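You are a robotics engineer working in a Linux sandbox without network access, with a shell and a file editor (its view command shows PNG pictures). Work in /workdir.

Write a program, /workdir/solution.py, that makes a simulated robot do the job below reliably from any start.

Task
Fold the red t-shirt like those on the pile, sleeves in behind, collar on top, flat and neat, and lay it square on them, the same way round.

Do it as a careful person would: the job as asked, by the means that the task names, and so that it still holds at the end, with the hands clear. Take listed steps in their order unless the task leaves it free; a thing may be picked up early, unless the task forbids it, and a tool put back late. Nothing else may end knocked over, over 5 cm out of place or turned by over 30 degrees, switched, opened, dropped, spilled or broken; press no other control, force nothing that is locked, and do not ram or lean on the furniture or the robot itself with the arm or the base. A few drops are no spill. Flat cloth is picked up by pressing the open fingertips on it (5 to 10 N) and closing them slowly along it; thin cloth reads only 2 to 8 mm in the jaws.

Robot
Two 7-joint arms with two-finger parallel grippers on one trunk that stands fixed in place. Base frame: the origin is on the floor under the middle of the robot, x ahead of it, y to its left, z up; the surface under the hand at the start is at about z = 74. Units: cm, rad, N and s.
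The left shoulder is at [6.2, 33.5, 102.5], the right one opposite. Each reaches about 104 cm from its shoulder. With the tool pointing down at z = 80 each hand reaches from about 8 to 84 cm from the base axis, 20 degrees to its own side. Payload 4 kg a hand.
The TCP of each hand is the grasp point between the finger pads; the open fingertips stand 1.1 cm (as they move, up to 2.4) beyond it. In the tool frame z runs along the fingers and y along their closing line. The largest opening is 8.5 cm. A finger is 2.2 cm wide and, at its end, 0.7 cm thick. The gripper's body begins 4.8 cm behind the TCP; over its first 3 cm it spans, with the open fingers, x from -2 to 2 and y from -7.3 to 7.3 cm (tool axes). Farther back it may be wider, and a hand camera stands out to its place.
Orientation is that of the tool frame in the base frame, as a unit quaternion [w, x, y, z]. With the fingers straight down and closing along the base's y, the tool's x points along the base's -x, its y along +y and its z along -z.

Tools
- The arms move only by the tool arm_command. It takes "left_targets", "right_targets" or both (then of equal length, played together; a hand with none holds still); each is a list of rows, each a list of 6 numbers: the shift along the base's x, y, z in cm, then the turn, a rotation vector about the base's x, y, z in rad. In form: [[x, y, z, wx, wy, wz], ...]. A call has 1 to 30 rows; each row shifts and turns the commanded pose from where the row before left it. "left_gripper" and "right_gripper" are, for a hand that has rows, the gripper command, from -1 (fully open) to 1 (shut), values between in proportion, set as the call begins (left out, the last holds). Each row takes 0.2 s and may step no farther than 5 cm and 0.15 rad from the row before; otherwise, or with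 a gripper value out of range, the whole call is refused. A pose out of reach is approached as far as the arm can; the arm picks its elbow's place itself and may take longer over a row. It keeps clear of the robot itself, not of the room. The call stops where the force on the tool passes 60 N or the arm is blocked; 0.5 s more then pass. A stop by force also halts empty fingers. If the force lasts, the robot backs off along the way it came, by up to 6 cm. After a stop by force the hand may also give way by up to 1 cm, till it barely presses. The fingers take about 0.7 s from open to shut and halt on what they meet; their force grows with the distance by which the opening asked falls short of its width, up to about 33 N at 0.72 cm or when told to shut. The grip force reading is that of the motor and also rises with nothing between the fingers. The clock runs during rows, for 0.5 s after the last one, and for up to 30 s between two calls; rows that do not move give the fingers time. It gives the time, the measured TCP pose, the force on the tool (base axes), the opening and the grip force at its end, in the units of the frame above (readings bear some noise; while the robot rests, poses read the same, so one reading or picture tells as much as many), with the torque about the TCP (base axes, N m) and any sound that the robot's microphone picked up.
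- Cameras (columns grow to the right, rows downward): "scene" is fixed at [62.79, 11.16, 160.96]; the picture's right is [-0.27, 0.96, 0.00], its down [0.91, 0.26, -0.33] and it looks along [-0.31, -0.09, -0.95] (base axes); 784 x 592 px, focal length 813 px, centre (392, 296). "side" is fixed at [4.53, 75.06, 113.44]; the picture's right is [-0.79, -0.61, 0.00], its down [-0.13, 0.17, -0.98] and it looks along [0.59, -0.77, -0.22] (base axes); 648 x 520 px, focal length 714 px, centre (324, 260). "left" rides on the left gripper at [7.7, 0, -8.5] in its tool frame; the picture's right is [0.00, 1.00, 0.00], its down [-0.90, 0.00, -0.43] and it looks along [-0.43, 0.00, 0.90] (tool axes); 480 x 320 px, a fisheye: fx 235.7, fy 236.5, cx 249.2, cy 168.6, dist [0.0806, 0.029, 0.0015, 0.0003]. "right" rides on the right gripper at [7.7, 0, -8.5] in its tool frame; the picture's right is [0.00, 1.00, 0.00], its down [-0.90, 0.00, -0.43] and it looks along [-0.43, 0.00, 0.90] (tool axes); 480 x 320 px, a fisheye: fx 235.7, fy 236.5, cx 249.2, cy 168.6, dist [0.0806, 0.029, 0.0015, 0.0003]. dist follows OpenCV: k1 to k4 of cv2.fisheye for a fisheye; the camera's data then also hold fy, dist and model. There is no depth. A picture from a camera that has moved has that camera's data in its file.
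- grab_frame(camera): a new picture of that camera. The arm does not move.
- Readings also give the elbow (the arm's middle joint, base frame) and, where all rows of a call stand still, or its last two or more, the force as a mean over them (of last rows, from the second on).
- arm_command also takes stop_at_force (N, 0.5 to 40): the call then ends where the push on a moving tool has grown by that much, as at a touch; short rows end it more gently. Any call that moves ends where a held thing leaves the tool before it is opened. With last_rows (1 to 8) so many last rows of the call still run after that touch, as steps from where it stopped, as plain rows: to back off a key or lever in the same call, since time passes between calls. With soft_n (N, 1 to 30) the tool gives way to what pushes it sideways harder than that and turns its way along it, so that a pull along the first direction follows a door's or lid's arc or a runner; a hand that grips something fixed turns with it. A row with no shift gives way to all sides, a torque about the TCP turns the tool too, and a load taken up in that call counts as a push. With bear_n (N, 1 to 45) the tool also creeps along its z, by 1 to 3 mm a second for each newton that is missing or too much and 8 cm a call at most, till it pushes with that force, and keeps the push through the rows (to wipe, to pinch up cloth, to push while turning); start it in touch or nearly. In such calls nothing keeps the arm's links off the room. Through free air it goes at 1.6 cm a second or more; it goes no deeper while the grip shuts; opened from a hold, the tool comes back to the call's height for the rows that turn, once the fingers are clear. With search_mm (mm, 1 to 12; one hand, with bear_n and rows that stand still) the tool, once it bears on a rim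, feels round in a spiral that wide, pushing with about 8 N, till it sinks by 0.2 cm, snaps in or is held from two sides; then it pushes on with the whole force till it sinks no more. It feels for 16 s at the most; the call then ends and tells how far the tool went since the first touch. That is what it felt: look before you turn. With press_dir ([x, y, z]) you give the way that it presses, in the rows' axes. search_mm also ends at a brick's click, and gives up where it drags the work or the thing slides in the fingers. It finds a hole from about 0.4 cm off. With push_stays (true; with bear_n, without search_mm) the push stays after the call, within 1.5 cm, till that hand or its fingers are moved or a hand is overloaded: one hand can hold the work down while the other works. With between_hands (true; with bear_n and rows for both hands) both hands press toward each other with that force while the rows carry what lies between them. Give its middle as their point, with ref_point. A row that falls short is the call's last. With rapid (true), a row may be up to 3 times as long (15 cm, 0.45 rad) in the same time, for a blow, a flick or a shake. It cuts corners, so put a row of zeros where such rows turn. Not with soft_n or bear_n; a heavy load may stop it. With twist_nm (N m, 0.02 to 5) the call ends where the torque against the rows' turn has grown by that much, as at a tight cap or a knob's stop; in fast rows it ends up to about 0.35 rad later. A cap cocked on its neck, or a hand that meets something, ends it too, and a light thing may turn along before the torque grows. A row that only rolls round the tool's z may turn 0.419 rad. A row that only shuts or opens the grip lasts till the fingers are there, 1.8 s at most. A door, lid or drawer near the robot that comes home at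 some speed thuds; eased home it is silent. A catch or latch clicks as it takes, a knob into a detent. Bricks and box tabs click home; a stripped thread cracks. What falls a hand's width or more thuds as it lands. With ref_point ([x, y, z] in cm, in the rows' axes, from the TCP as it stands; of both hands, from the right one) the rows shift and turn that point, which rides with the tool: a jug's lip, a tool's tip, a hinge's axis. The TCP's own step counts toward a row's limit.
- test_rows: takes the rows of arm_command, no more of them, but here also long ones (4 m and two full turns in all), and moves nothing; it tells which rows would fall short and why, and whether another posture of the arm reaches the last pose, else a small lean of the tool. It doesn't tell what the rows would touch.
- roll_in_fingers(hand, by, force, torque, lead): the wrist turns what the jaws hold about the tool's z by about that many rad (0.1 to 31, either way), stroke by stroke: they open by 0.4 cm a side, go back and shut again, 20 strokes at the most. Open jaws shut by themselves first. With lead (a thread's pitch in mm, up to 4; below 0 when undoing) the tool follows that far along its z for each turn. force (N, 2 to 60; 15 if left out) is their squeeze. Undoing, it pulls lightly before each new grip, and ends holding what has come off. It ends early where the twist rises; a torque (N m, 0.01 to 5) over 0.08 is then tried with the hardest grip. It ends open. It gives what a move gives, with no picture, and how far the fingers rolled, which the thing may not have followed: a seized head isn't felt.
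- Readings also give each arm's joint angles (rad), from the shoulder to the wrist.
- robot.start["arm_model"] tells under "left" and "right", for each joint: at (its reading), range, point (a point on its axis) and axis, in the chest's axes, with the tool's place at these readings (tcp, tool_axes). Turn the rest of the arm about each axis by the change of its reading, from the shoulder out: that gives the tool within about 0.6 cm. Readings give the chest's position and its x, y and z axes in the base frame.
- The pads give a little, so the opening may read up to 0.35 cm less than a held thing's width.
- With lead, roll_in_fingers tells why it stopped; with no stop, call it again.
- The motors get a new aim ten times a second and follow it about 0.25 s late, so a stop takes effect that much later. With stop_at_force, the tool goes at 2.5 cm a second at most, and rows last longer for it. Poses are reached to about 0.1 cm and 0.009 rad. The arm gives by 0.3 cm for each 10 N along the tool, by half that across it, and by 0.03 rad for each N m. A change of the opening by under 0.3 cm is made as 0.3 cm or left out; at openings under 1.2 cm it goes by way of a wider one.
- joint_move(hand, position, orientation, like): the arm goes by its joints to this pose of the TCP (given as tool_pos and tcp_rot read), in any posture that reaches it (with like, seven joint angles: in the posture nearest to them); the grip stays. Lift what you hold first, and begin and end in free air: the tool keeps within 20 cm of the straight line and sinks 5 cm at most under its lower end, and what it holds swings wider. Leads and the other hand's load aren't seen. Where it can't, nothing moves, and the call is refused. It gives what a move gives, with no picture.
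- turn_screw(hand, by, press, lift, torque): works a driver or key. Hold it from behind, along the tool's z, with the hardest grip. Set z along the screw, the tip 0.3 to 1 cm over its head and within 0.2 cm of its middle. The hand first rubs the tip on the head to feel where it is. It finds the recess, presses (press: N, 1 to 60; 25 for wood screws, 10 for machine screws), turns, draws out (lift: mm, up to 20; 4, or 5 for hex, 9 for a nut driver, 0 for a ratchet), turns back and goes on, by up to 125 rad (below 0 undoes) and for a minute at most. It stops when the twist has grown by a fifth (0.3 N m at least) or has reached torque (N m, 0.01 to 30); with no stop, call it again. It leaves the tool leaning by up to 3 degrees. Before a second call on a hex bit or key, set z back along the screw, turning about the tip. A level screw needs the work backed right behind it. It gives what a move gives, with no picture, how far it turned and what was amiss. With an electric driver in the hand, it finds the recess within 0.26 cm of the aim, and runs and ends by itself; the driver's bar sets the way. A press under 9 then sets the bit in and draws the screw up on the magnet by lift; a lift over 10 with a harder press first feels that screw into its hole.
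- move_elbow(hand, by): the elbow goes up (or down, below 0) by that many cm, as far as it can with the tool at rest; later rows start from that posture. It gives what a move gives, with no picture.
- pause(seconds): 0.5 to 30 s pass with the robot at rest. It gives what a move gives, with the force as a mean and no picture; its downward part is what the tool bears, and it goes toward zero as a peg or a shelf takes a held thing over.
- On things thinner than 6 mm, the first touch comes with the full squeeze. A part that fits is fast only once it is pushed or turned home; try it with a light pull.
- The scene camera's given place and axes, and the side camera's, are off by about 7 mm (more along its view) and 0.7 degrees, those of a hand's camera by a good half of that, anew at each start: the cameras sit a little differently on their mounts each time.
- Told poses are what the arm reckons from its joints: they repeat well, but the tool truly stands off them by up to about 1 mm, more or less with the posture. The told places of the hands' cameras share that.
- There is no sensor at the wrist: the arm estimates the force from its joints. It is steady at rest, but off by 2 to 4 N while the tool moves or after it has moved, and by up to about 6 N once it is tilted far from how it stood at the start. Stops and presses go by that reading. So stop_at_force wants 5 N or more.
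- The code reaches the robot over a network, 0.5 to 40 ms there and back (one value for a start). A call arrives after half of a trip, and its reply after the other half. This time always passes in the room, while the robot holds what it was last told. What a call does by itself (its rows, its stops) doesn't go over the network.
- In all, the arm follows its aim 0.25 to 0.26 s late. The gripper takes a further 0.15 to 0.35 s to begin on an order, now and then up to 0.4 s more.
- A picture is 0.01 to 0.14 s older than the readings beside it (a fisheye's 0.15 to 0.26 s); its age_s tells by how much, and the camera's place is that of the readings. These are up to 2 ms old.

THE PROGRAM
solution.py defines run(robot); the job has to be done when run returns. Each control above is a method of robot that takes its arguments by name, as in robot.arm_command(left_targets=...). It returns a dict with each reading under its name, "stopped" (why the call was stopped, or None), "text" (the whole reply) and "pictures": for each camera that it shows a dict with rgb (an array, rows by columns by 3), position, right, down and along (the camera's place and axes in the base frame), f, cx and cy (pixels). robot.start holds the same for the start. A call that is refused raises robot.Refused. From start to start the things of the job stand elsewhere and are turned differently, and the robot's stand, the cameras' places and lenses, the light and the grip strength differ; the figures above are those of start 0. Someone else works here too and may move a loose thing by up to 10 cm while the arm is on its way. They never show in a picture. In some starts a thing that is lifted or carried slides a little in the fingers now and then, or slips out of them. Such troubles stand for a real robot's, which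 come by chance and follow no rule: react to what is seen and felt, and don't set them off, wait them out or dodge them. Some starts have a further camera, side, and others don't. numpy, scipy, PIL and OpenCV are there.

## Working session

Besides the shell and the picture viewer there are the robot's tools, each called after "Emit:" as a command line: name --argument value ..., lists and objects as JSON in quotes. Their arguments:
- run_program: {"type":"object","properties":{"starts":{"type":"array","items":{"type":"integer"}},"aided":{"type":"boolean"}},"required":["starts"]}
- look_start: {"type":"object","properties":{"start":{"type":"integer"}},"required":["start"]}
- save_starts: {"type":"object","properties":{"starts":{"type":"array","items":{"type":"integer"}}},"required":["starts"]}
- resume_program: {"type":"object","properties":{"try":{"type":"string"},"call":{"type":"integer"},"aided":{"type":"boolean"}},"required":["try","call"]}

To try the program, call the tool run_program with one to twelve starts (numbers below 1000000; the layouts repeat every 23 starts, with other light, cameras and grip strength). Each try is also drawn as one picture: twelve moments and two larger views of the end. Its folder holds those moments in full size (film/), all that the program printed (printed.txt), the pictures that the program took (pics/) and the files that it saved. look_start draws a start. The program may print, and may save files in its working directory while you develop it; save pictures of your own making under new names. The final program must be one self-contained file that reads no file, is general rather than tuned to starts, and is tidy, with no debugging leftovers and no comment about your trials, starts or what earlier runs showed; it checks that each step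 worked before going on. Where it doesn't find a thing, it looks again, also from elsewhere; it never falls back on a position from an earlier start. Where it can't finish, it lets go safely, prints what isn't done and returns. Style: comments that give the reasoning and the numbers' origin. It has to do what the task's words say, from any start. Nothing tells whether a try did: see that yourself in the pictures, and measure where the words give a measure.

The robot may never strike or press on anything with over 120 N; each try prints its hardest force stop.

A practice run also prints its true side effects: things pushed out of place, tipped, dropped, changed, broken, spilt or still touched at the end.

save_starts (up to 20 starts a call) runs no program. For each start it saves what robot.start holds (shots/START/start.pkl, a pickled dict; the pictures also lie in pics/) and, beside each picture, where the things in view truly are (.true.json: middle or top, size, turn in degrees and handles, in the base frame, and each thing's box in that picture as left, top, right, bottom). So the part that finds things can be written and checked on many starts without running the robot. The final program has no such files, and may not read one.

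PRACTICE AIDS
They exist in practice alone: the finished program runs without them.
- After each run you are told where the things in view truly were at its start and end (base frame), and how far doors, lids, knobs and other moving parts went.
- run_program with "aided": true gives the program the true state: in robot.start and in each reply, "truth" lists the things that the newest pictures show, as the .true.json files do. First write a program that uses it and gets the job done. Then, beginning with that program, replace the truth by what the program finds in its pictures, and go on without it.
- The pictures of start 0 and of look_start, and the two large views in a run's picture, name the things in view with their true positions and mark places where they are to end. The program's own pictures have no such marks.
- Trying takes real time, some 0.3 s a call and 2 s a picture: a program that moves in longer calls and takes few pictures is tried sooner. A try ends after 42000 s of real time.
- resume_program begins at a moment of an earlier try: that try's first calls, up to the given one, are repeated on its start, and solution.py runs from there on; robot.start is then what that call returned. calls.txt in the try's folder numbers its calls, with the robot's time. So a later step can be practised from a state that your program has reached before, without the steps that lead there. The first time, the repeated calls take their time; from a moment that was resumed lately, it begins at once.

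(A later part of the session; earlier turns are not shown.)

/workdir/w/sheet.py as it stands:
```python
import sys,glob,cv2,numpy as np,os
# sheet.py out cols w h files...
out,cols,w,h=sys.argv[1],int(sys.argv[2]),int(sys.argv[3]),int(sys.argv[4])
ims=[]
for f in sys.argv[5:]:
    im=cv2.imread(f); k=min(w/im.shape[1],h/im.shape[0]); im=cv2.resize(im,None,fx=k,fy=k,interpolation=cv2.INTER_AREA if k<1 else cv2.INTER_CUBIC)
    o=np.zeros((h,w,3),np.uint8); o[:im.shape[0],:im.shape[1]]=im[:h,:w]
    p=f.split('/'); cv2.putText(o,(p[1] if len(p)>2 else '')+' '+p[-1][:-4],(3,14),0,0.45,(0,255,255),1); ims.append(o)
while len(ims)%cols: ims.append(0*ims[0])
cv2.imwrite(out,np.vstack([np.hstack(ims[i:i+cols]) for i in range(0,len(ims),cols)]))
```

View /workdir/w/s.png

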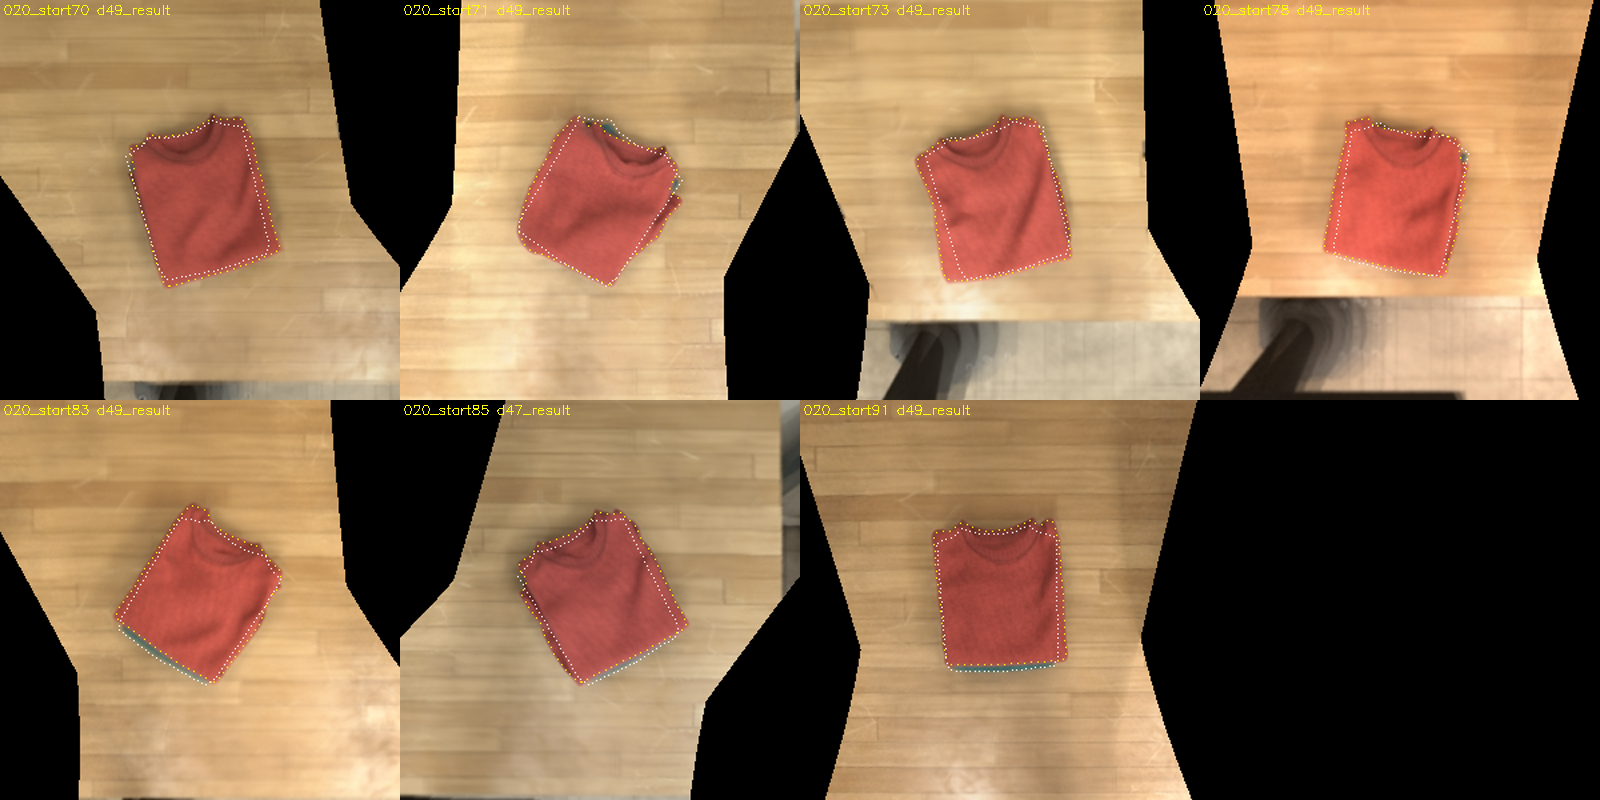

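View /workdir/w/s2.png

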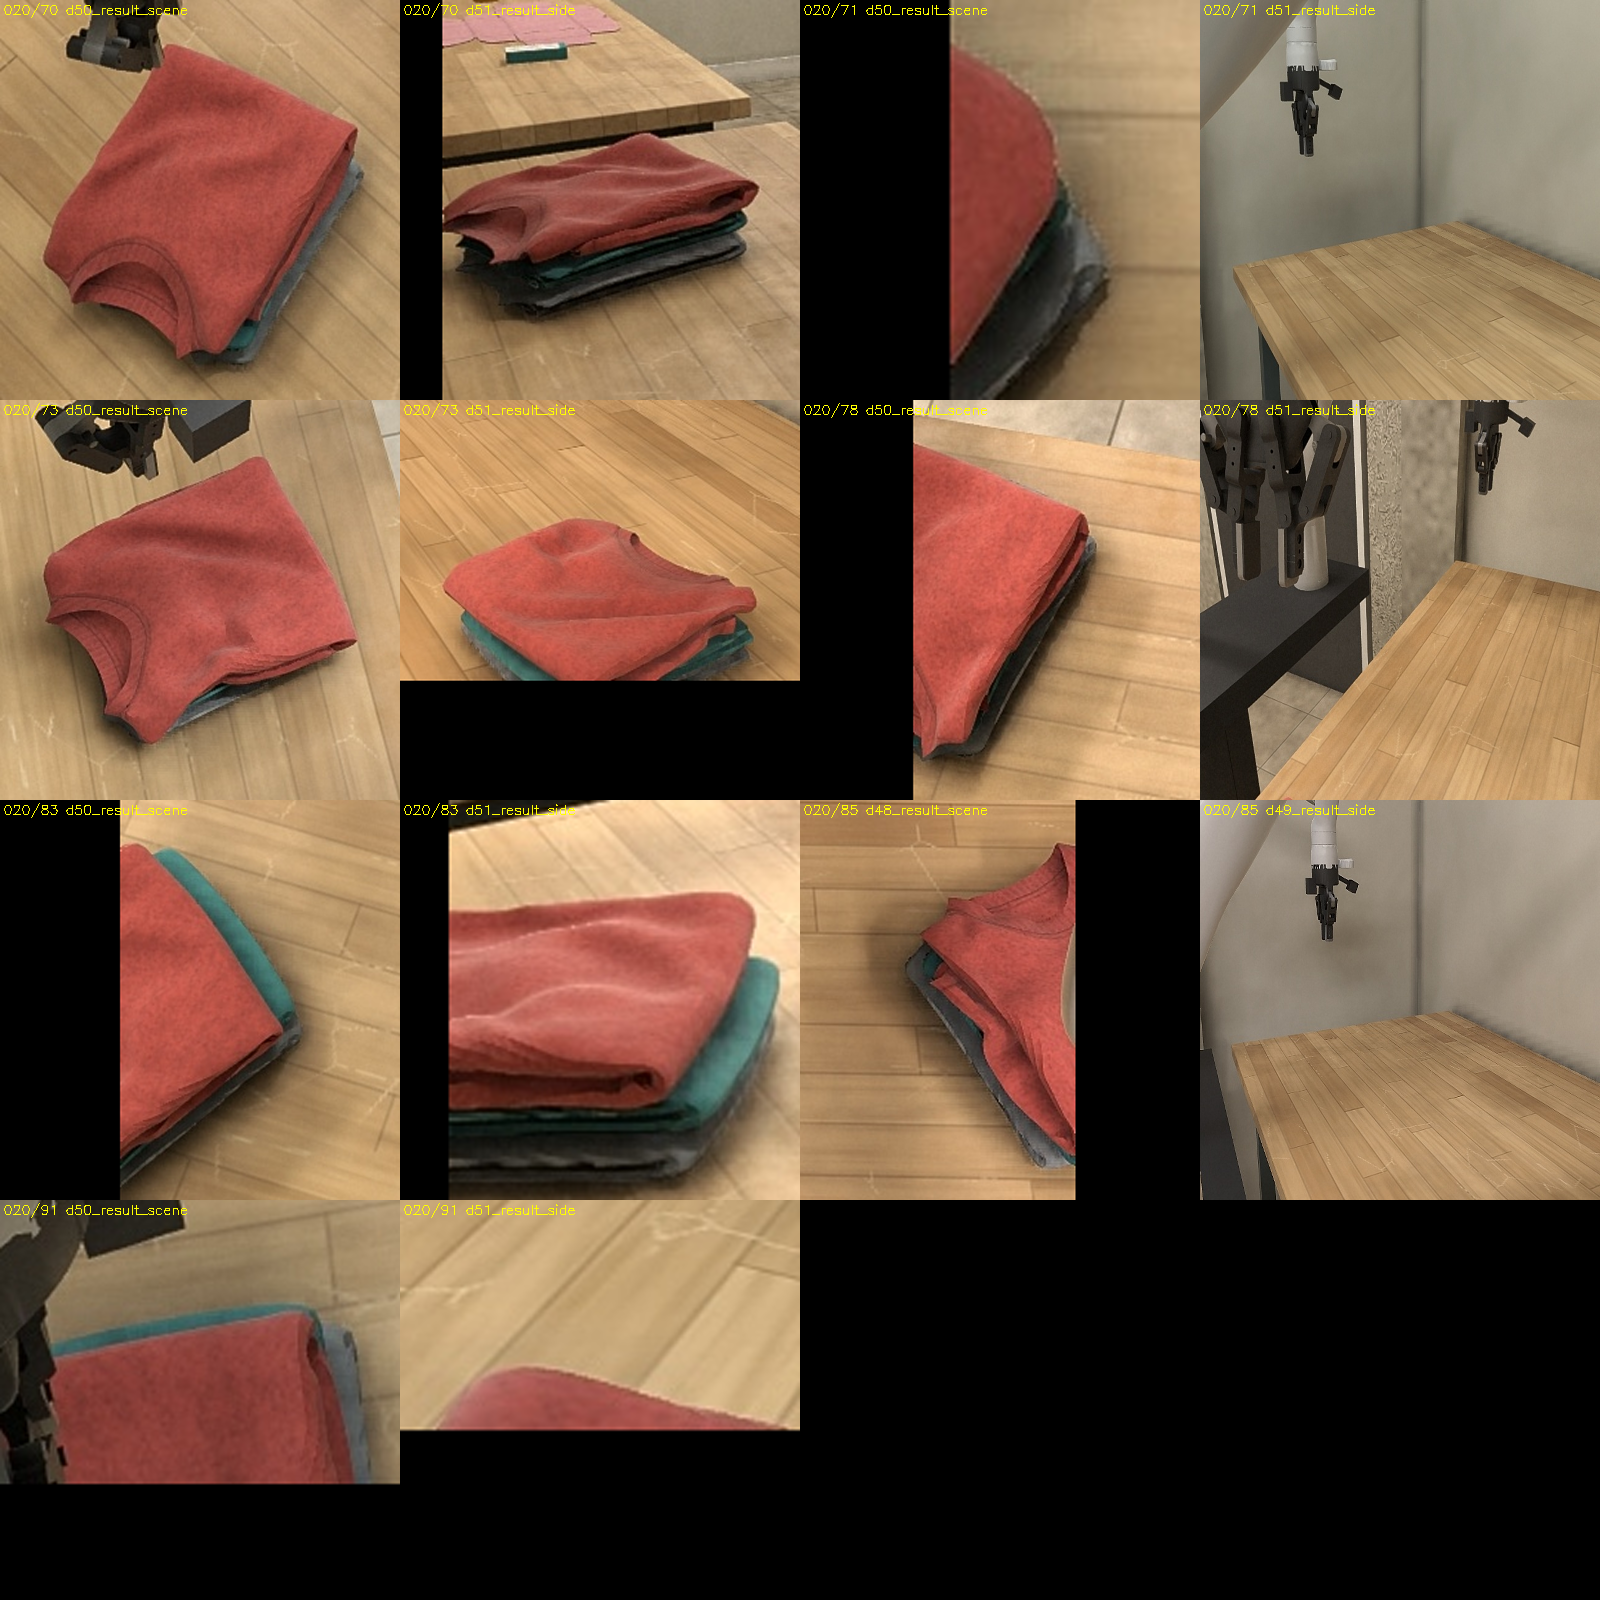

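```bash
cd /workdir/runs; grep -n -B7 -A3 '!!' 020_start88/log.txt | cut -c1-420 | head -60; grep -E '^(place|choice|pinch|##|   = place)' 020_start88/log.txt | cut -c1-200
```

```text
100-  t=176.4 dt=1.3 rows=1 real=46  L [65.03,51.95,76.61] F[1.0,-0.2,2.6] w=0.23 g=27.9 J[-0.4,1.0,-0.1,1.2,0.0,0.9,-0.4] E[38,48,125] R [41.16,38.0,76.78] F[1.3,0.3,6.7] w=0.29 g=27.6 J[1.3,1.3,0.0,0.6,0.4,1.0,-1.0] E[18,6,114]
101-   got (0.29, 27.6, 0.49) (0.23, 27.9, 0.08)
102-  t=178.7 dt=2.3 rows=5 real=71  L [57.79,60.13,78.06] F[-0.5,0.6,0.7] w=0.23 g=27.5 J[-0.6,0.9,-0.1,1.3,0.0,0.9,-0.2] E[33,52,128] R [33.61,45.56,78.37] F[1.8,-0.5,1.0] w=0.29 g=27.5 J[1.4,1.3,0.1,0.7,0.5,0.7,-1.3] E[12,7,115]
103-   led TRUTH c[[66.9, 53.2, 74.2], [86.8, 30.5, 75.3], [59.9, 6.4, 76.6], [40.1, 36.0, 74.3]] n[45.3, 14.3, 74.2] open 0.91 top 77.5
104-  t=180.8 dt=2.1 rows=1 real=45  L [57.69,60.19,78.12] F[0.3,0.2,0.1] w=3.04 g=0.0 J[-0.6,0.9,-0.1,1.3,0.0,0.9,-0.2] E[33,52,128] R [33.62,45.55,78.37] F[2.2,0.8,0.6] w=3.01 g=0.1 J[1.4,1.3,0.1,0.7,0.6,0.7,-1.3] E[12,7,116]
105-  t=182.8 dt=2.0 rows=5 real=26  L [56.03,62.0,78.5] F[-0.1,-0.6,0.7] w=3.04 g=0.1 J[-0.4,0.9,0.4,1.4,-0.4,0.9,0.1] E[37,46,128] R [32.95,46.73,78.49] F[1.5,-0.1,1.1] w=3.01 g=0.0 J[1.5,1.3,0.2,0.8,0.6,0.7,-1.4] E[11,7,115]
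106-      ! right hand out of reach, approached as far as the arm can: row 2 (row 2: the arm would meet the other arm; short by 0.8 cm and 0.017 rad)
107:      !! time: 182.8 | left_tool_pos: [56.03, 62.0, 78.5] | left_tcp_rot: [0.039, 0.933, 0.357, 0.014] | left_force: [-0.1, -0.6, 0.7] | left_moment: [0.12, -0.1, 0.02] | left_gripper_width: 3.04 | left_gripper_force: 0.1 | left_joint angles: [-0.384, 0.909, 0.354, 1.358, -0.449, 0.948, 0.148] | left_elbow: [36.69, 45.99, 128.2] | right_tool_pos: [32.95, 46.73, 78.49] | right_tcp_rot: [-0.146, 0.915, 0.201, 0.319
108-MISHAP out of reach
109-## put_down t 182.8 real 2936
110-  t=184.3 dt=1.5 rows=4 real=4  L [56.03,61.98,81.55] F[0.5,0.5,0.5] w=3.73 g=0.0 J[-0.4,0.9,0.4,1.3,-0.5,1.0,0.1] E[36,45,129] R [32.94,46.68,79.65] F[0.6,1.0,0.8] w=3.67 g=0.1 J[1.5,1.2,0.2,0.8,0.6,0.7,-1.4] E[11,6,116]
111-      ! right hand out of reach, approached as far as the arm can: row 2 (row 2: the arm would meet the other arm; short by 1.9 cm and 0.0 rad)
112:      !! time: 184.3 | left_tool_pos: [56.03, 61.98, 81.55] | left_tcp_rot: [0.039, 0.933, 0.357, 0.014] | left_force: [0.5, 0.5, 0.5] | left_moment: [-0.12, -0.07, 0.03] | left_gripper_width: 3.73 | left_gripper_force: 0.0 | left_joint angles: [-0.363, 0.867, 0.394, 1.34, -0.452, 1.014, 0.145] | left_elbow: [36.0, 45.0, 129.49] | right_tool_pos: [32.94, 46.68, 79.65] | right_tcp_rot: [-0.146, 0.915, 0.201, 0.319
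113-MISHAP out of reach
114-#### attempt 2
115-## shake_out t 184.3 real 2939
116-  t=185.0 dt=0.7 rows=3 real=2  L [56.04,62.04,84.51] F[1.5,0.0,0.6] w=3.73 g=0.1 J[-0.4,0.8,0.4,1.3,-0.4,1.1,0.1] E[35,45,131] R [32.94,46.73,79.76] F[0.4,1.0,0.6] w=3.67 g=0.0 J[1.5,1.2,0.2,0.8,0.6,0.7,-1.4] E[11,6,116]
117-      ! right hand out of reach, approached as far as the arm can: row 1 (row 1: the arm would meet the other arm; short by 3.2 cm and 0.0 rad)
118:      !! time: 185.0 | left_tool_pos: [56.04, 62.04, 84.51] | left_tcp_rot: [0.039, 0.933, 0.357, 0.014] | left_force: [1.5, 0.0, 0.6] | left_moment: [0.06, 0.05, -0.11] | left_gripper_width: 3.73 | left_gripper_force: 0.1 | left_joint angles: [-0.36, 0.829, 0.405, 1.312, -0.433, 1.077, 0.124] | left_elbow: [35.0, 44.51, 130.7] | right_tool_pos: [32.94, 46.73, 79.76] | right_tcp_rot: [-0.146, 0.915, 0.201, 0.319]
119-MISHAP out of reach
120-## put_down t 185.0 real 2941
121-  t=185.9 dt=0.9 rows=4 real=2  L [56.03,62.05,87.34] F[-0.2,0.9,-0.1] w=3.73 g=0.1 J[-0.4,0.8,0.4,1.3,-0.4,1.1,0.1] E[34,44,132] R [32.94,46.73,79.88] F[0.8,1.1,0.2] w=3.67 g=0.0 J[1.5,1.2,0.2,0.8,0.6,0.7,-1.4] E[11,6,116]
122-      ! right hand out of reach, approached as far as the arm can: row 2 (row 2: the arm would meet the other arm; short by 2.9 cm and 0.0 rad)
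123:      !! time: 185.9 | left_tool_pos: [56.03, 62.05, 87.34] | left_tcp_rot: [0.039, 0.933, 0.356, 0.013] | left_force: [-0.2, 0.9, -0.1] | left_moment: [0.01, -0.03, 0.01] | left_gripper_width: 3.73 | left_gripper_force: 0.1 | left_joint angles: [-0.358, 0.796, 0.414, 1.279, -0.414, 1.141, 0.105] | left_elbow: [34.1, 44.08, 131.72] | right_tool_pos: [32.94, 46.73, 79.88] | right_tcp_rot: [-0.146, 0.915, 0.201, 0.
124-MISHAP out of reach
125-END real 2944
#### attempt 1
## survey t 0.0 real 0
## draw_out t 56.4 real 210
place [60.0, 39.0, 0.0] cost 0.12 0.72
pinch left [68.69, 34.97] 3.7
pinch right [47.32, 22.37] 2.85
## lay_by_corners t 82.6 real 1221
place [63.0, 36.0, -0.2] cost 0.02 0.7
pinch left [76.29, 59.77] -0.9 right [48.97, 28.2] 2.38
## lay_by_corners t 108.7 real 1811
## lay_by_hem t 131.7 real 2134
place [60.0, 27.0, 0.7] cost 4.36 29.1
pinch left [76.1, 49.79] 1.51 right [74.64, 23.42] 1.51
   = place [60.57, 28.13, 0.71] misfit 0.39 ends [-21.72, 21.74] wide [20.59, -18.18] edges [15.5, 15.8, 15.8, 18.0, 20.5, 16.5] [15.6, 16.1, 16.5, 18.0, 17.9, 17.2] TRUTH c[[66.9, 53.2, 74.2], [86.8,
   = place [60.65, 27.8, 0.73] misfit 0.44 ends [-21.79, 21.95] wide [21.07, -17.82] edges [15.3, 15.8, 16.2, 18.5, 20.9, 16.9] [15.7, 15.9, 16.1, 17.4, 17.3, 16.8] TRUTH c[[66.9, 53.2, 74.2], [86.8, 
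## take_side t 169.4 real 2711
choice (1, 11, 'right') 15.36
pinch right [41.67, 38.0] 5.14 left [65.17, 51.86] 5.44
## put_down t 182.8 real 2936
#### attempt 2
## shake_out t 184.3 real 2939
## put_down t 185.0 real 2941
```

```bash
cd /workdir/runs; grep -n -B6 -A2 '!!' 020_start82/log.txt | cut -c1-420 | head -50; grep -E '^(place|choice|pinch|##|   = place)' 020_start82/log.txt | cut -c1-200
```

```text
83-  t=142.3 dt=1.4 rows=4 real=19  L [62.34,-16.65,76.76] F[0.3,0.4,5.8] w=3.28 g=0.1 J[0.8,1.3,0.7,0.6,-1.0,1.3,-1.7] E[36,5,112] R [85.36,-31.23,76.61] F[-0.1,-0.6,4.6] w=3.2 g=0.3 J[-0.2,1.3,-0.6,0.6,0.3,1.0,0.8] E[46,-43,112]
84-  t=147.8 dt=5.5 rows=1 real=175  L [62.45,-16.66,76.86] F[0.6,-1.1,5.0] w=0.4 g=9.5 J[0.8,1.3,0.7,0.6,-1.0,1.3,-1.7] E[36,5,112] R [85.3,-31.08,76.7] F[-2.0,1.0,6.2] w=0.48 g=4.9 J[-0.2,1.3,-0.6,0.6,0.3,1.0,0.8] E[46,-43,112]
85-   got (0.4, 9.5, 0.3) (0.48, 4.9, 0.42)
86-  t=155.1 dt=7.3 rows=30 real=216  L [76.47,-22.37,87.79] F[-1.6,-1.8,0.5] w=0.36 g=7.6 J[0.8,1.2,0.6,0.7,-0.8,0.6,-0.2] E[33,4,118] R [67.06,-48.52,88.54] F[1.4,0.7,-1.0] w=0.28 g=32.7 J[-0.3,0.9,-0.1,1.0,0.1,1.3,-0.5] E[37,-44,128]
87-  t=158.4 dt=3.3 rows=5 real=108  L [86.25,-26.36,77.72] F[-0.8,-1.9,-0.8] w=0.36 g=8.1 J[0.7,1.6,0.2,0.3,-1.0,0.1,0.2] E[39,7,101] R [78.57,-53.34,77.73] F[0.2,0.6,0.8] w=0.28 g=33.5 J[-0.3,1.2,-0.1,0.7,0.1,1.1,-0.5] E[43,-45,118]
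88-      ! left hand out of reach, approached as far as the arm can: row 5 (row 5: the arm is stretched; short by 2.0 cm and 0.0 rad)
89:      !! time: 158.4 | left_tool_pos: [86.25, -26.36, 77.72] | left_tcp_rot: [0.308, 0.834, -0.034, 0.456] | left_force: [-0.8, -1.9, -0.8] | left_moment: [-0.21, -0.23, -0.13] | left_gripper_width: 0.36 | left_gripper_force: 8.1 | left_joint angles: [0.67, 1.597, 0.222, 0.347, -1.018, 0.059, 0.244] | left_elbow: [39.3, 7.31, 101.2] | left hand out of reach, approached as far as the arm can: row 5 (row 5: the arm 
90-MISHAP out of reach
91-## put_down t 158.4 real 2422
--
169-  t=295.7 dt=1.3 rows=4 real=15  L [62.07,-30.31,76.8] F[-1.7,-0.9,3.5] w=3.2 g=0.0 J[1.0,1.3,0.3,0.6,-0.1,0.8,-0.5] E[28,-1,113] R [80.63,-51.62,76.68] F[-1.7,0.1,4.9] w=3.24 g=1.3 J[-0.5,1.4,-0.6,0.5,0.3,1.2,1.0] E[42,-53,111]
170-  t=301.3 dt=5.6 rows=1 real=157  L [62.04,-30.38,76.87] F[-1.7,0.6,3.3] w=0.2 g=33.2 J[1.0,1.3,0.3,0.6,-0.1,0.8,-0.5] E[28,-1,113] R [80.68,-51.71,76.78] F[0.0,0.8,3.9] w=0.4 g=5.8 J[-0.5,1.4,-0.6,0.5,0.3,1.2,1.0] E[42,-53,111]
171-   got (0.2, 33.2, 0.52) (0.4, 5.8, 0.36)
172-  t=308.8 dt=7.5 rows=30 real=163  L [79.15,-23.51,84.76] F[0.6,1.1,-0.8] w=0.16 g=32.5 J[0.6,1.2,-0.0,0.7,0.0,0.3,0.9] E[38,10,116] R [70.09,-49.65,85.51] F[-0.8,1.0,-1.3] w=0.36 g=5.3 J[-0.4,1.0,-0.3,0.8,0.3,1.3,-0.3] E[40,-46,124]
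173-  t=311.3 dt=2.5 rows=4 real=57  L [87.07,-26.73,77.17] F[-0.1,-1.8,-1.0] w=0.16 g=33.0 J[0.6,1.7,-0.1,0.1,0.1,0.2,1.0] E[40,9,96] R [78.68,-53.39,77.69] F[0.8,0.0,0.5] w=0.36 g=5.3 J[-0.4,1.2,-0.3,0.7,0.3,1.1,-0.3] E[43,-48,117]
174-      ! left hand out of reach, approached as far as the arm can: row 4 (row 4: joint 4 at its end (1 is at the shoulder); short by 1.0 cm and 0.0 rad)
175:      !! time: 311.3 | left_tool_pos: [87.07, -26.73, 77.17] | left_tcp_rot: [0.086, -0.587, 0.597, -0.54] | left_force: [-0.1, -1.8, -1.0] | left_moment: [-0.18, -0.11, -0.06] | left_gripper_width: 0.16 | left_gripper_force: 33.0 | left_joint angles: [0.63, 1.726, -0.075, 0.052, 0.065, 0.204, 0.963] | left_elbow: [39.91, 8.91, 96.01] | left hand out of reach, approached as far as the arm can: row 4 (row 4: joint
176-MISHAP out of reach
177-## put_down t 311.3 real 4663
#### attempt 1
## survey t 0.0 real 0
## draw_out t 53.8 real 183
place [69.0, -36.0, 0.8] cost 0.21 1.41
pinch right [69.1, -50.95] 3.23
pinch left [49.87, -25.67] 0.31 right [69.64, -60.45] 3.66
## lay_by_corners t 85.9 real 1021
place [69.0, -36.0, 0.9] cost 0.22 1.49
pinch left [65.97, -9.11] 0.44 right [68.26, -52.1] 3.17
## lay_by_corners t 108.0 real 1468
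## lay_by_hem t 131.9 real 1869
place [66.0, -33.0, -0.4] cost 7.67 71.6
pinch left [62.2, -16.58] 2.6 right [85.66, -30.83] 2.6
## put_down t 158.4 real 2422
#### attempt 2
## shake_out t 164.8 real 2465
## draw_out t 171.0 real 2491
place [69.0, -36.0, 0.8] cost 0.21 1.41
pinch right [79.49, -53.14] 3.62
## draw_out t 201.1 real 2809
place [69.0, -36.0, 0.8] cost 0.18 1.41
pinch right [74.52, -57.46] 3.46
pinch left [50.48, -27.07] 0.7 right [76.87, -56.78] 3.93
## lay_by_corners t 235.7 real 3445
place [69.0, -36.0, 0.9] cost 0.21 1.49
pinch left [65.8, -9.95] 0.33 right [85.66, -43.15] 2.58
## lay_by_corners t 260.1 real 3928
## lay_by_hem t 285.1 real 4226
place [66.0, -33.0, -0.4] cost 7.67 71.61
pinch left [62.62, -30.43] 2.28 right [80.77, -51.26] 2.28
## put_down t 311.3 real 4663
```

```bash
cd /workdir; ls runs/020_start69 | head -40; F=""; for s in 69; do F="$F $(ls runs/020_start$s/d*.png | grep -v -E 'pile|survey.png')"; done; python3 w/sheet.py w/s.png 6 300 300 $F
```

```text
calls.txt
d01_survey.png
d02_pile.png
d03_shirt_survey.png
d04_pinch_draw_out.png
d05_pinch_draw_out.png
d06_shirt_lay_by_corners.png
d07_shirt_shake_out.png
d08_shirt_shake_out.png
d09_pinch_draw_out.png
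d10_shirt_draw_out.png
d11_pile.png
d12_pinch_draw_out.png
d13_pinch_draw_out.png
d14_shirt_lay_by_corners.png
d15_pinch_lay_by_corners.png
d16_shirt_lay_by_corners.png
d17_pile.png
d18_pinch_lay_by_hem.png
d19_shirt_lay_by_hem.png
film
film.png
log.txt
pics
printed.txt
solution.py
```

View /workdir/w/s.png

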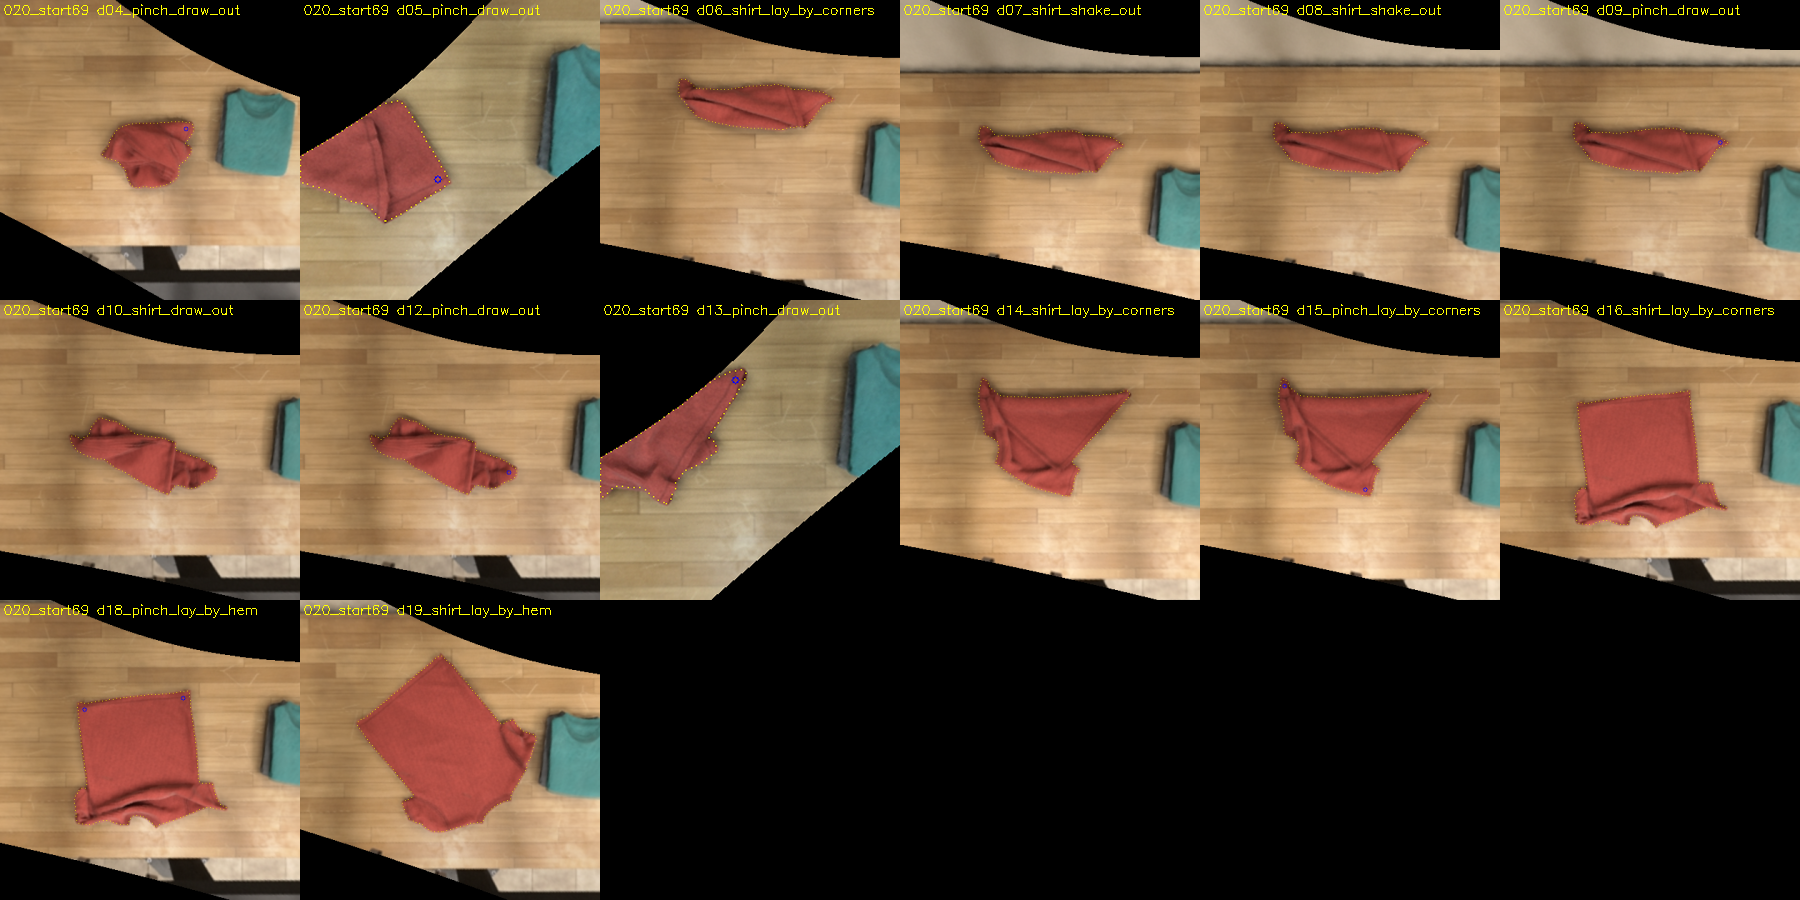

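```bash
cd /workdir; cat > w/rs.py <<'EOF'
import sys,glob,cv2,numpy as np,re
# rs.py out size folder... : one row per folder of pinch/shirt images from the first shake_out on (or all with ALL)
out,S=sys.argv[1],int(sys.argv[2]); rows=[]; cols=int(sys.argv[3])
for d in sys.argv[4:]:
    al=d.endswith('+'); d=d.rstrip('+')
    fs=sorted(glob.glob('runs/%s/d*.png'%d),key=lambda f:int(re.search(r'/d(\d+)_',f).group(1)))
    k=0 if al else next(i for i,f in enumerate(fs) if 'shake_out' in f)
    fs=[f for f in fs[k:] if re.search('pinch_(draw|lay_by|turn|spread)|shirt_(lay_by|turn|spread)',f)]
    keep=[f for i,f in enumerate(fs) if 'pinch' in f or i==len(fs)-1 or 'pinch' not in fs[i+1]]
    ims=[]
    for f in keep:
        im=cv2.imread(f); b,g,r=[im[...,i].astype(float)+4 for i in range(3)]
        m=((np.log(r*b/g/g)>0.3)&(np.log(r/g)>0.45)).astype(np.uint8); m=cv2.morphologyEx(m,cv2.MORPH_OPEN,np.ones((5,5),np.uint8))
        n,lab,st,_=cv2.connectedComponentsWithStats(m)
        if n>1:
            x,y,w,h,_=st[1+np.argmax(st[1:,4])]; s=300; cx,cy=x+w//2,y+h//2
            p=cv2.copyMakeBorder(im,s,s,s,s,0); im=p[cy+s-s//2:cy+s+s//2,cx+s-s//2:cx+s+s//2]
        o=cv2.resize(im,(S,S),interpolation=cv2.INTER_AREA)
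        cv2.putText(o,d.replace('_start','/')+' '+f.split('/')[-1][:-4].replace('lay_by_',''),(3,12),0,0.4,(0,255,255),1); ims.append(o)
    while len(ims)%cols: ims.append(np.zeros((S,S,3),np.uint8))
    rows+=[np.hstack(ims[i:i+cols]) for i in range(0,len(ims),cols)]
cv2.imwrite(out,np.vstack(rows))
EOF
python3 w/rs.py w/s.png 260 7 020_start70 020_start73 020_start80 020_start85; python3 w/rs.py w/s2.png 260 7 020_start71 020_start78 020_start91
```

```text
(no output)
```

View /workdir/w/s.png

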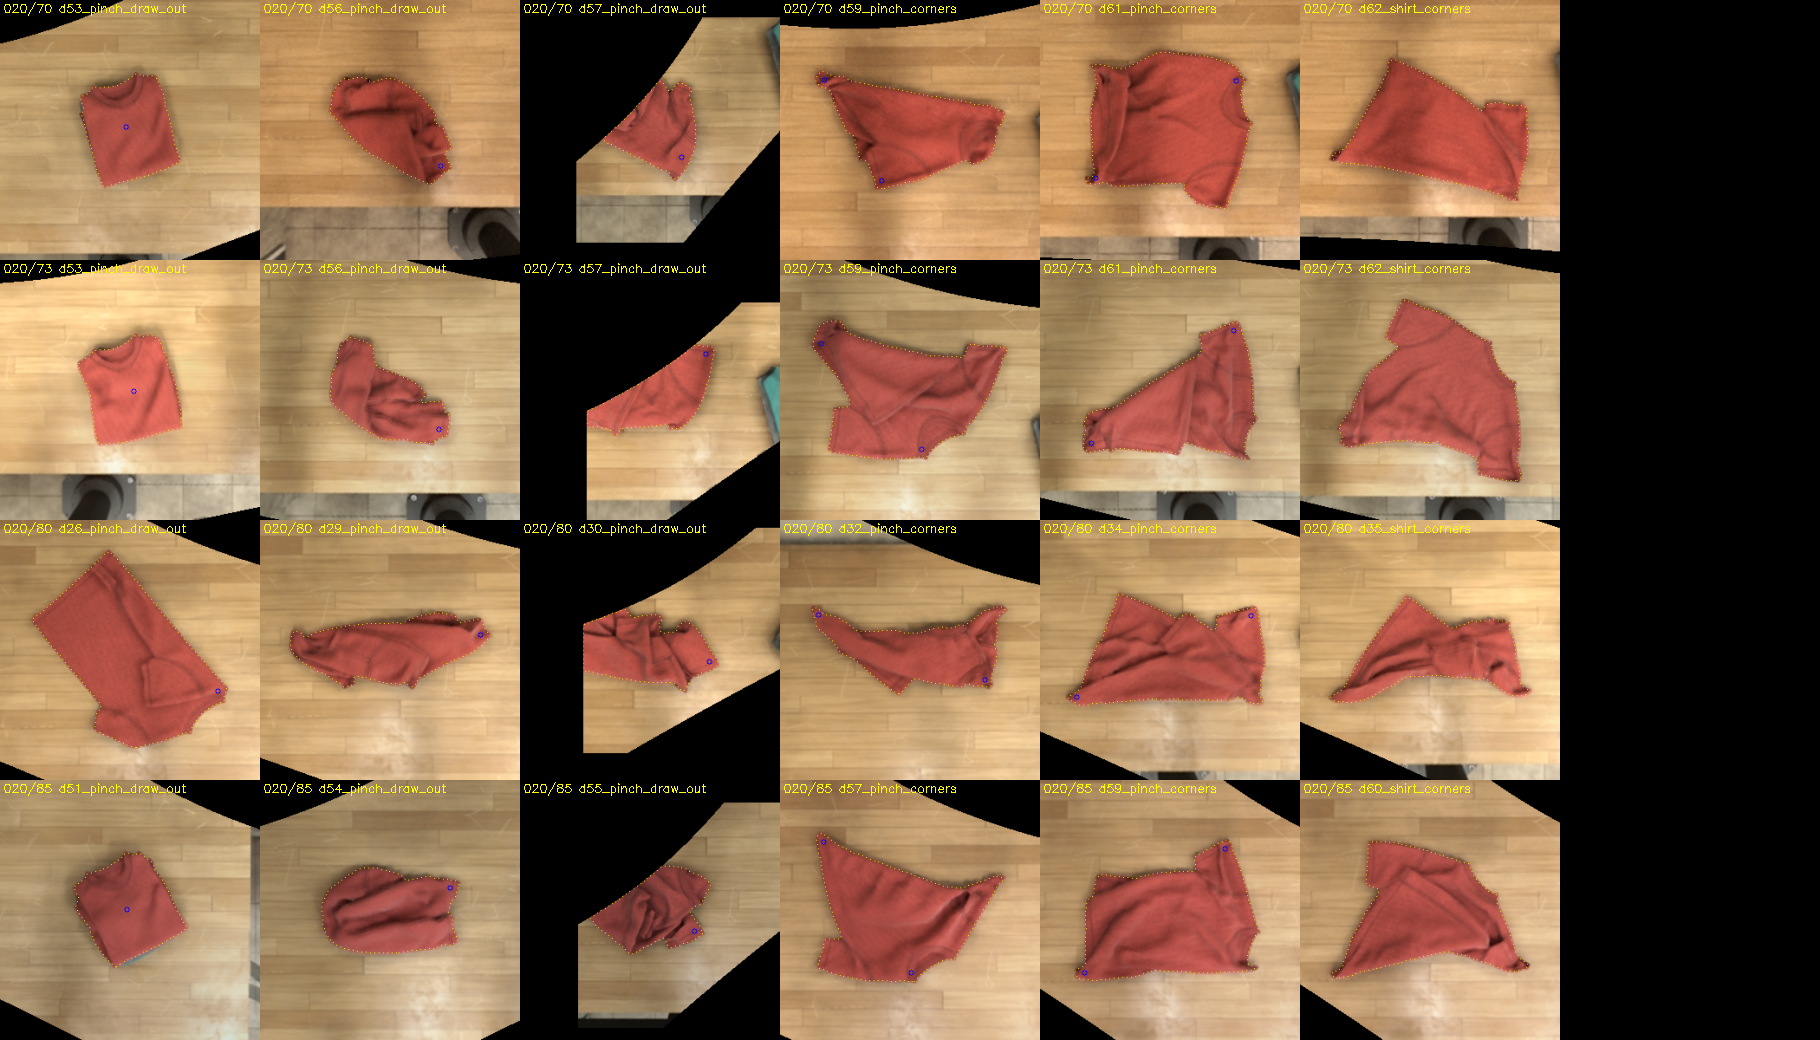

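View /workdir/w/s2.png

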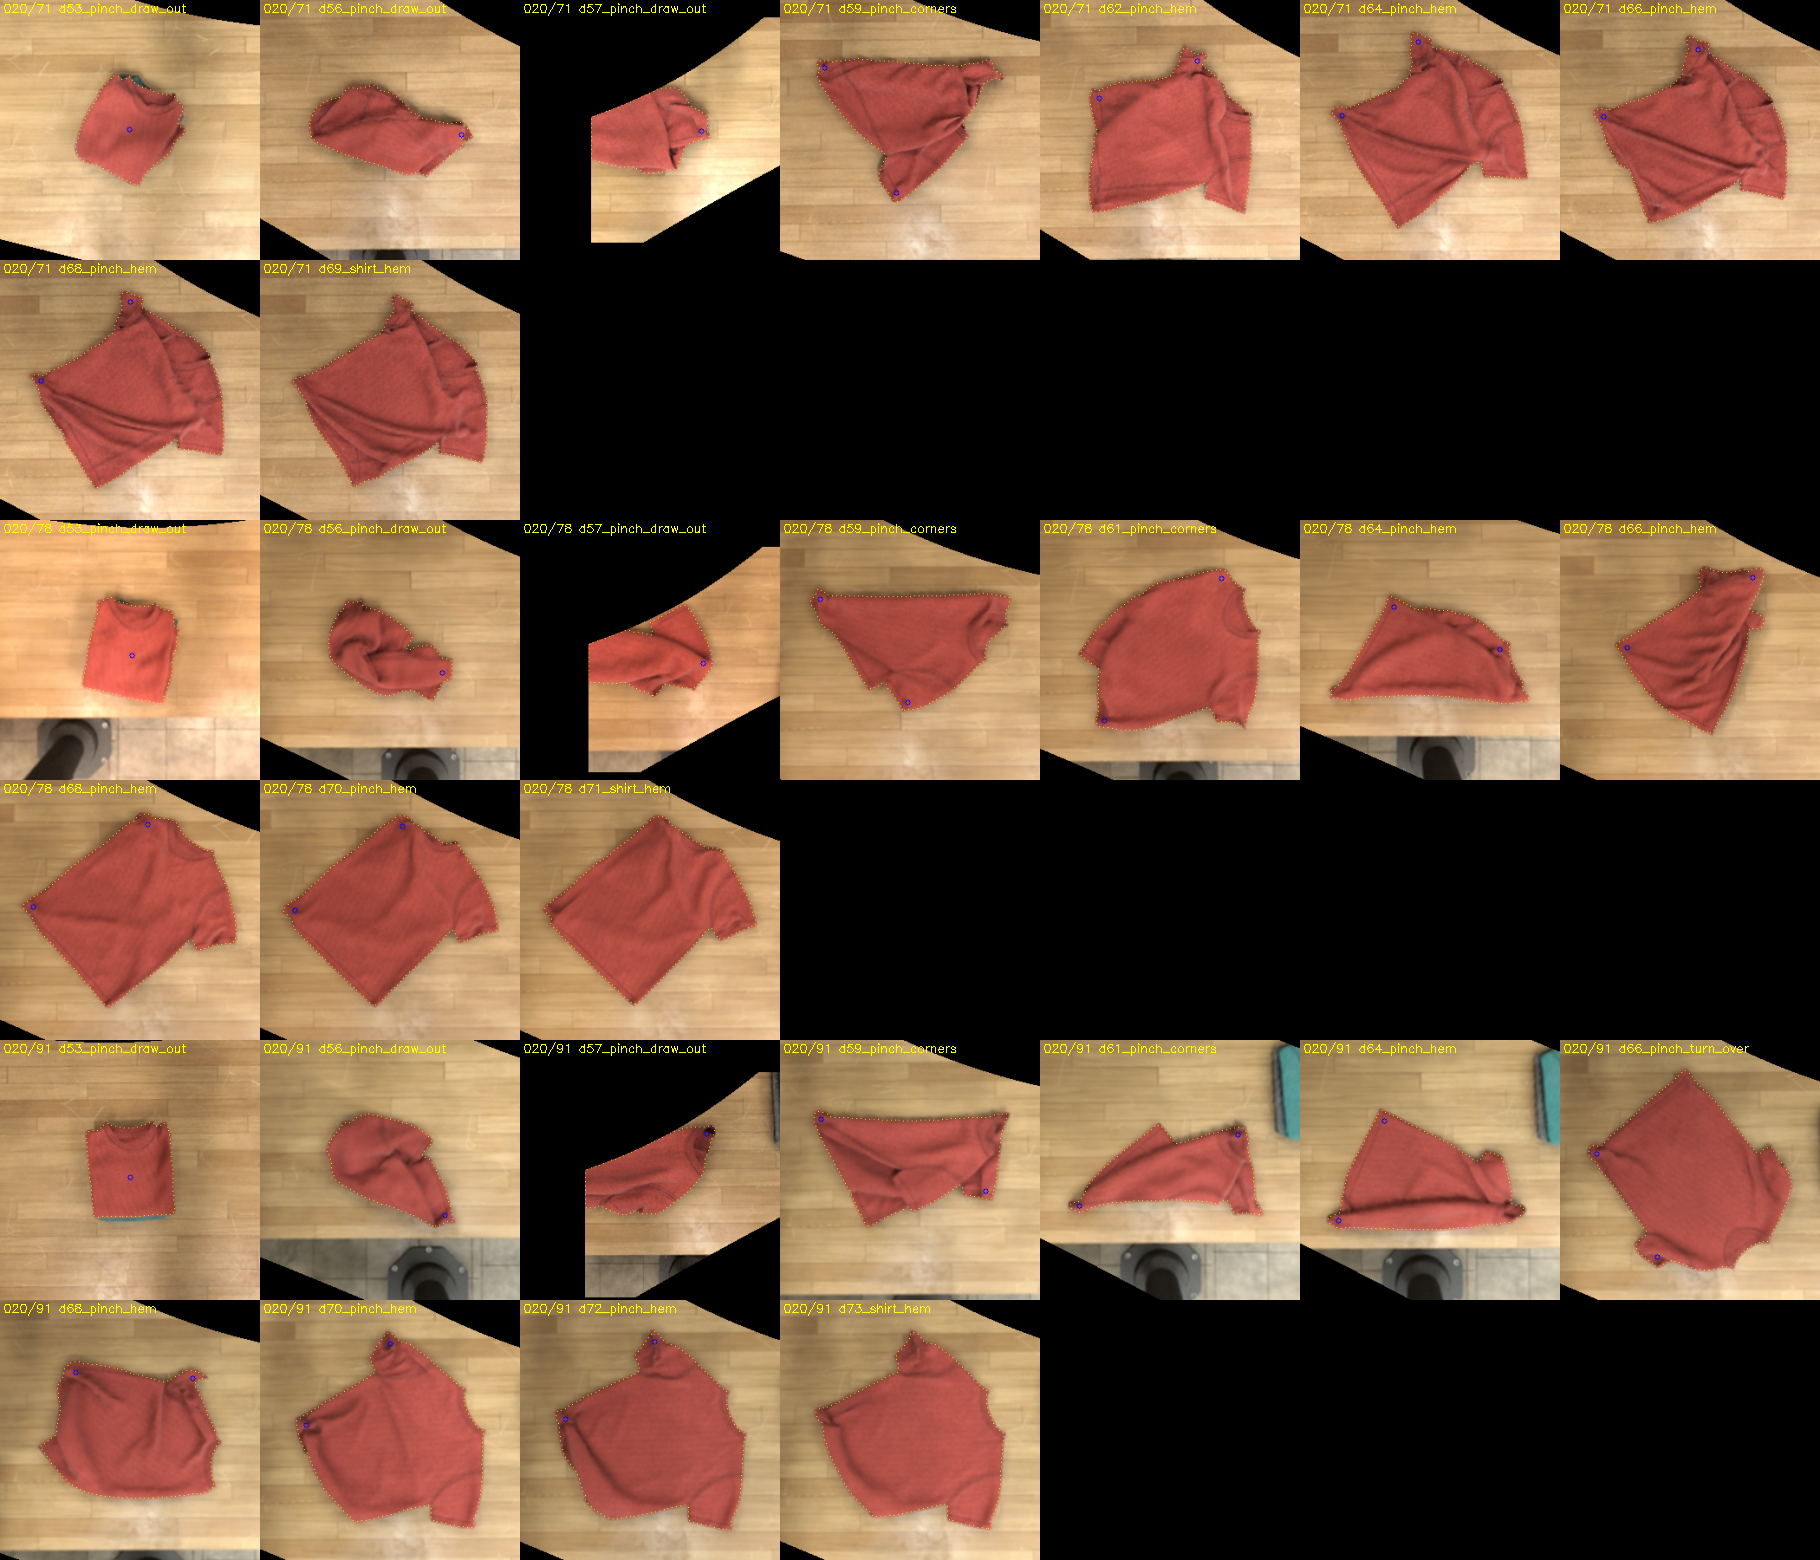

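```bash
cd /workdir; ls runs | cut -d_ -f1 | uniq -c | tr '\n' ' '; for b in 012 013 014 015 016 017 019 020; do d=$(ls -d runs/${b}_* | head -1); echo $d $(ls $d | grep -c 'shirt_') $(grep -c '^shirt area' $d/log.txt); ls $d | grep 'shirt_' | head -4 | tr '\n' ' '; grep '^shirt area' $d/log.txt | sed -n 2p | cut -c1-200; done; df -h /workdir | tail -1
```

```text
      1 003       4 004       4 005      12 006      12 008      11 009      12 010      12 011      12 012       1 013       1 014      12 015      12 017       1 018      12 019      12 020 runs/012_start10 0 6
shirt area 978.72 TRUTH c[[61.9, -8.7, 74.2], [77.4, -28.7, 75.2], [44.9, -15.7, 74.7], [75.1, 13.0, 74.4]] n[54.6, 6.6, 74.2] open 0.66 top 77.2
runs/013_start16 0 5
shirt area 384.64 TRUTH c[[66.6, -13.1, 75.4], [59.4, -20.1, 75.7], [48.6, -17.0, 74.3], [57.0, -10.9, 76.0]] n[65.4, -15.8, 75.5] open 0.27 top 78.1
runs/014_start16 0 2
shirt area 356.76 TRUTH c[[69.3, -16.5, 76.0], [62.4, -22.9, 76.0], [53.8, -13.5, 75.8], [56.3, -10.4, 77.0]] n[64.7, -15.5, 75.0] open 0.26 top 79.2
runs/015_start0 0 1
0
runs/017_start23 9 9
d03_shirt_survey.png d06_shirt_lay_by_corners.png d08_shirt_lay_by_corners.png d10_shirt_lay_by_hem.png shirt area 995.4 TRUTH c[[60.0, 11.9, 74.2], [69.6, -6.4, 75.6], [40.7, 5.2, 75.0], [70.5, 34.9, 74.1]] n[49.4, 30.0, 74.5] open 0.66 top 78.7
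runs/019_start46 3 3
d03_shirt_survey.png d06_shirt_lay_by_corners.png d08_shirt_lay_by_corners.png shirt area 958.04 TRUTH c[[57.8, 12.8, 74.2], [73.2, -6.3, 75.0], [40.7, 6.7, 74.6], [70.5, 36.0, 74.1]] n[50.7, 30.4, 74.3] open 0.64 top 77.1
runs/020_start69 8 8
d03_shirt_survey.png d06_shirt_lay_by_corners.png d07_shirt_shake_out.png d08_shirt_shake_out.png shirt area 410.36 TRUTH c[[77.2, 12.5, 74.1], [76.4, -1.7, 74.8], [76.0, 1.0, 74.1], [79.0, 38.9, 74.4]] n[72.5, 22.4, 74.2] open 0.29 top 79.4
/dev/vda        252G  4.5G   77G   6% /ls: cannot access 'runs/016_*': No such file or directory
grep: /log.txt: No such file or directory
grep: /log.txt: No such file or directory
```

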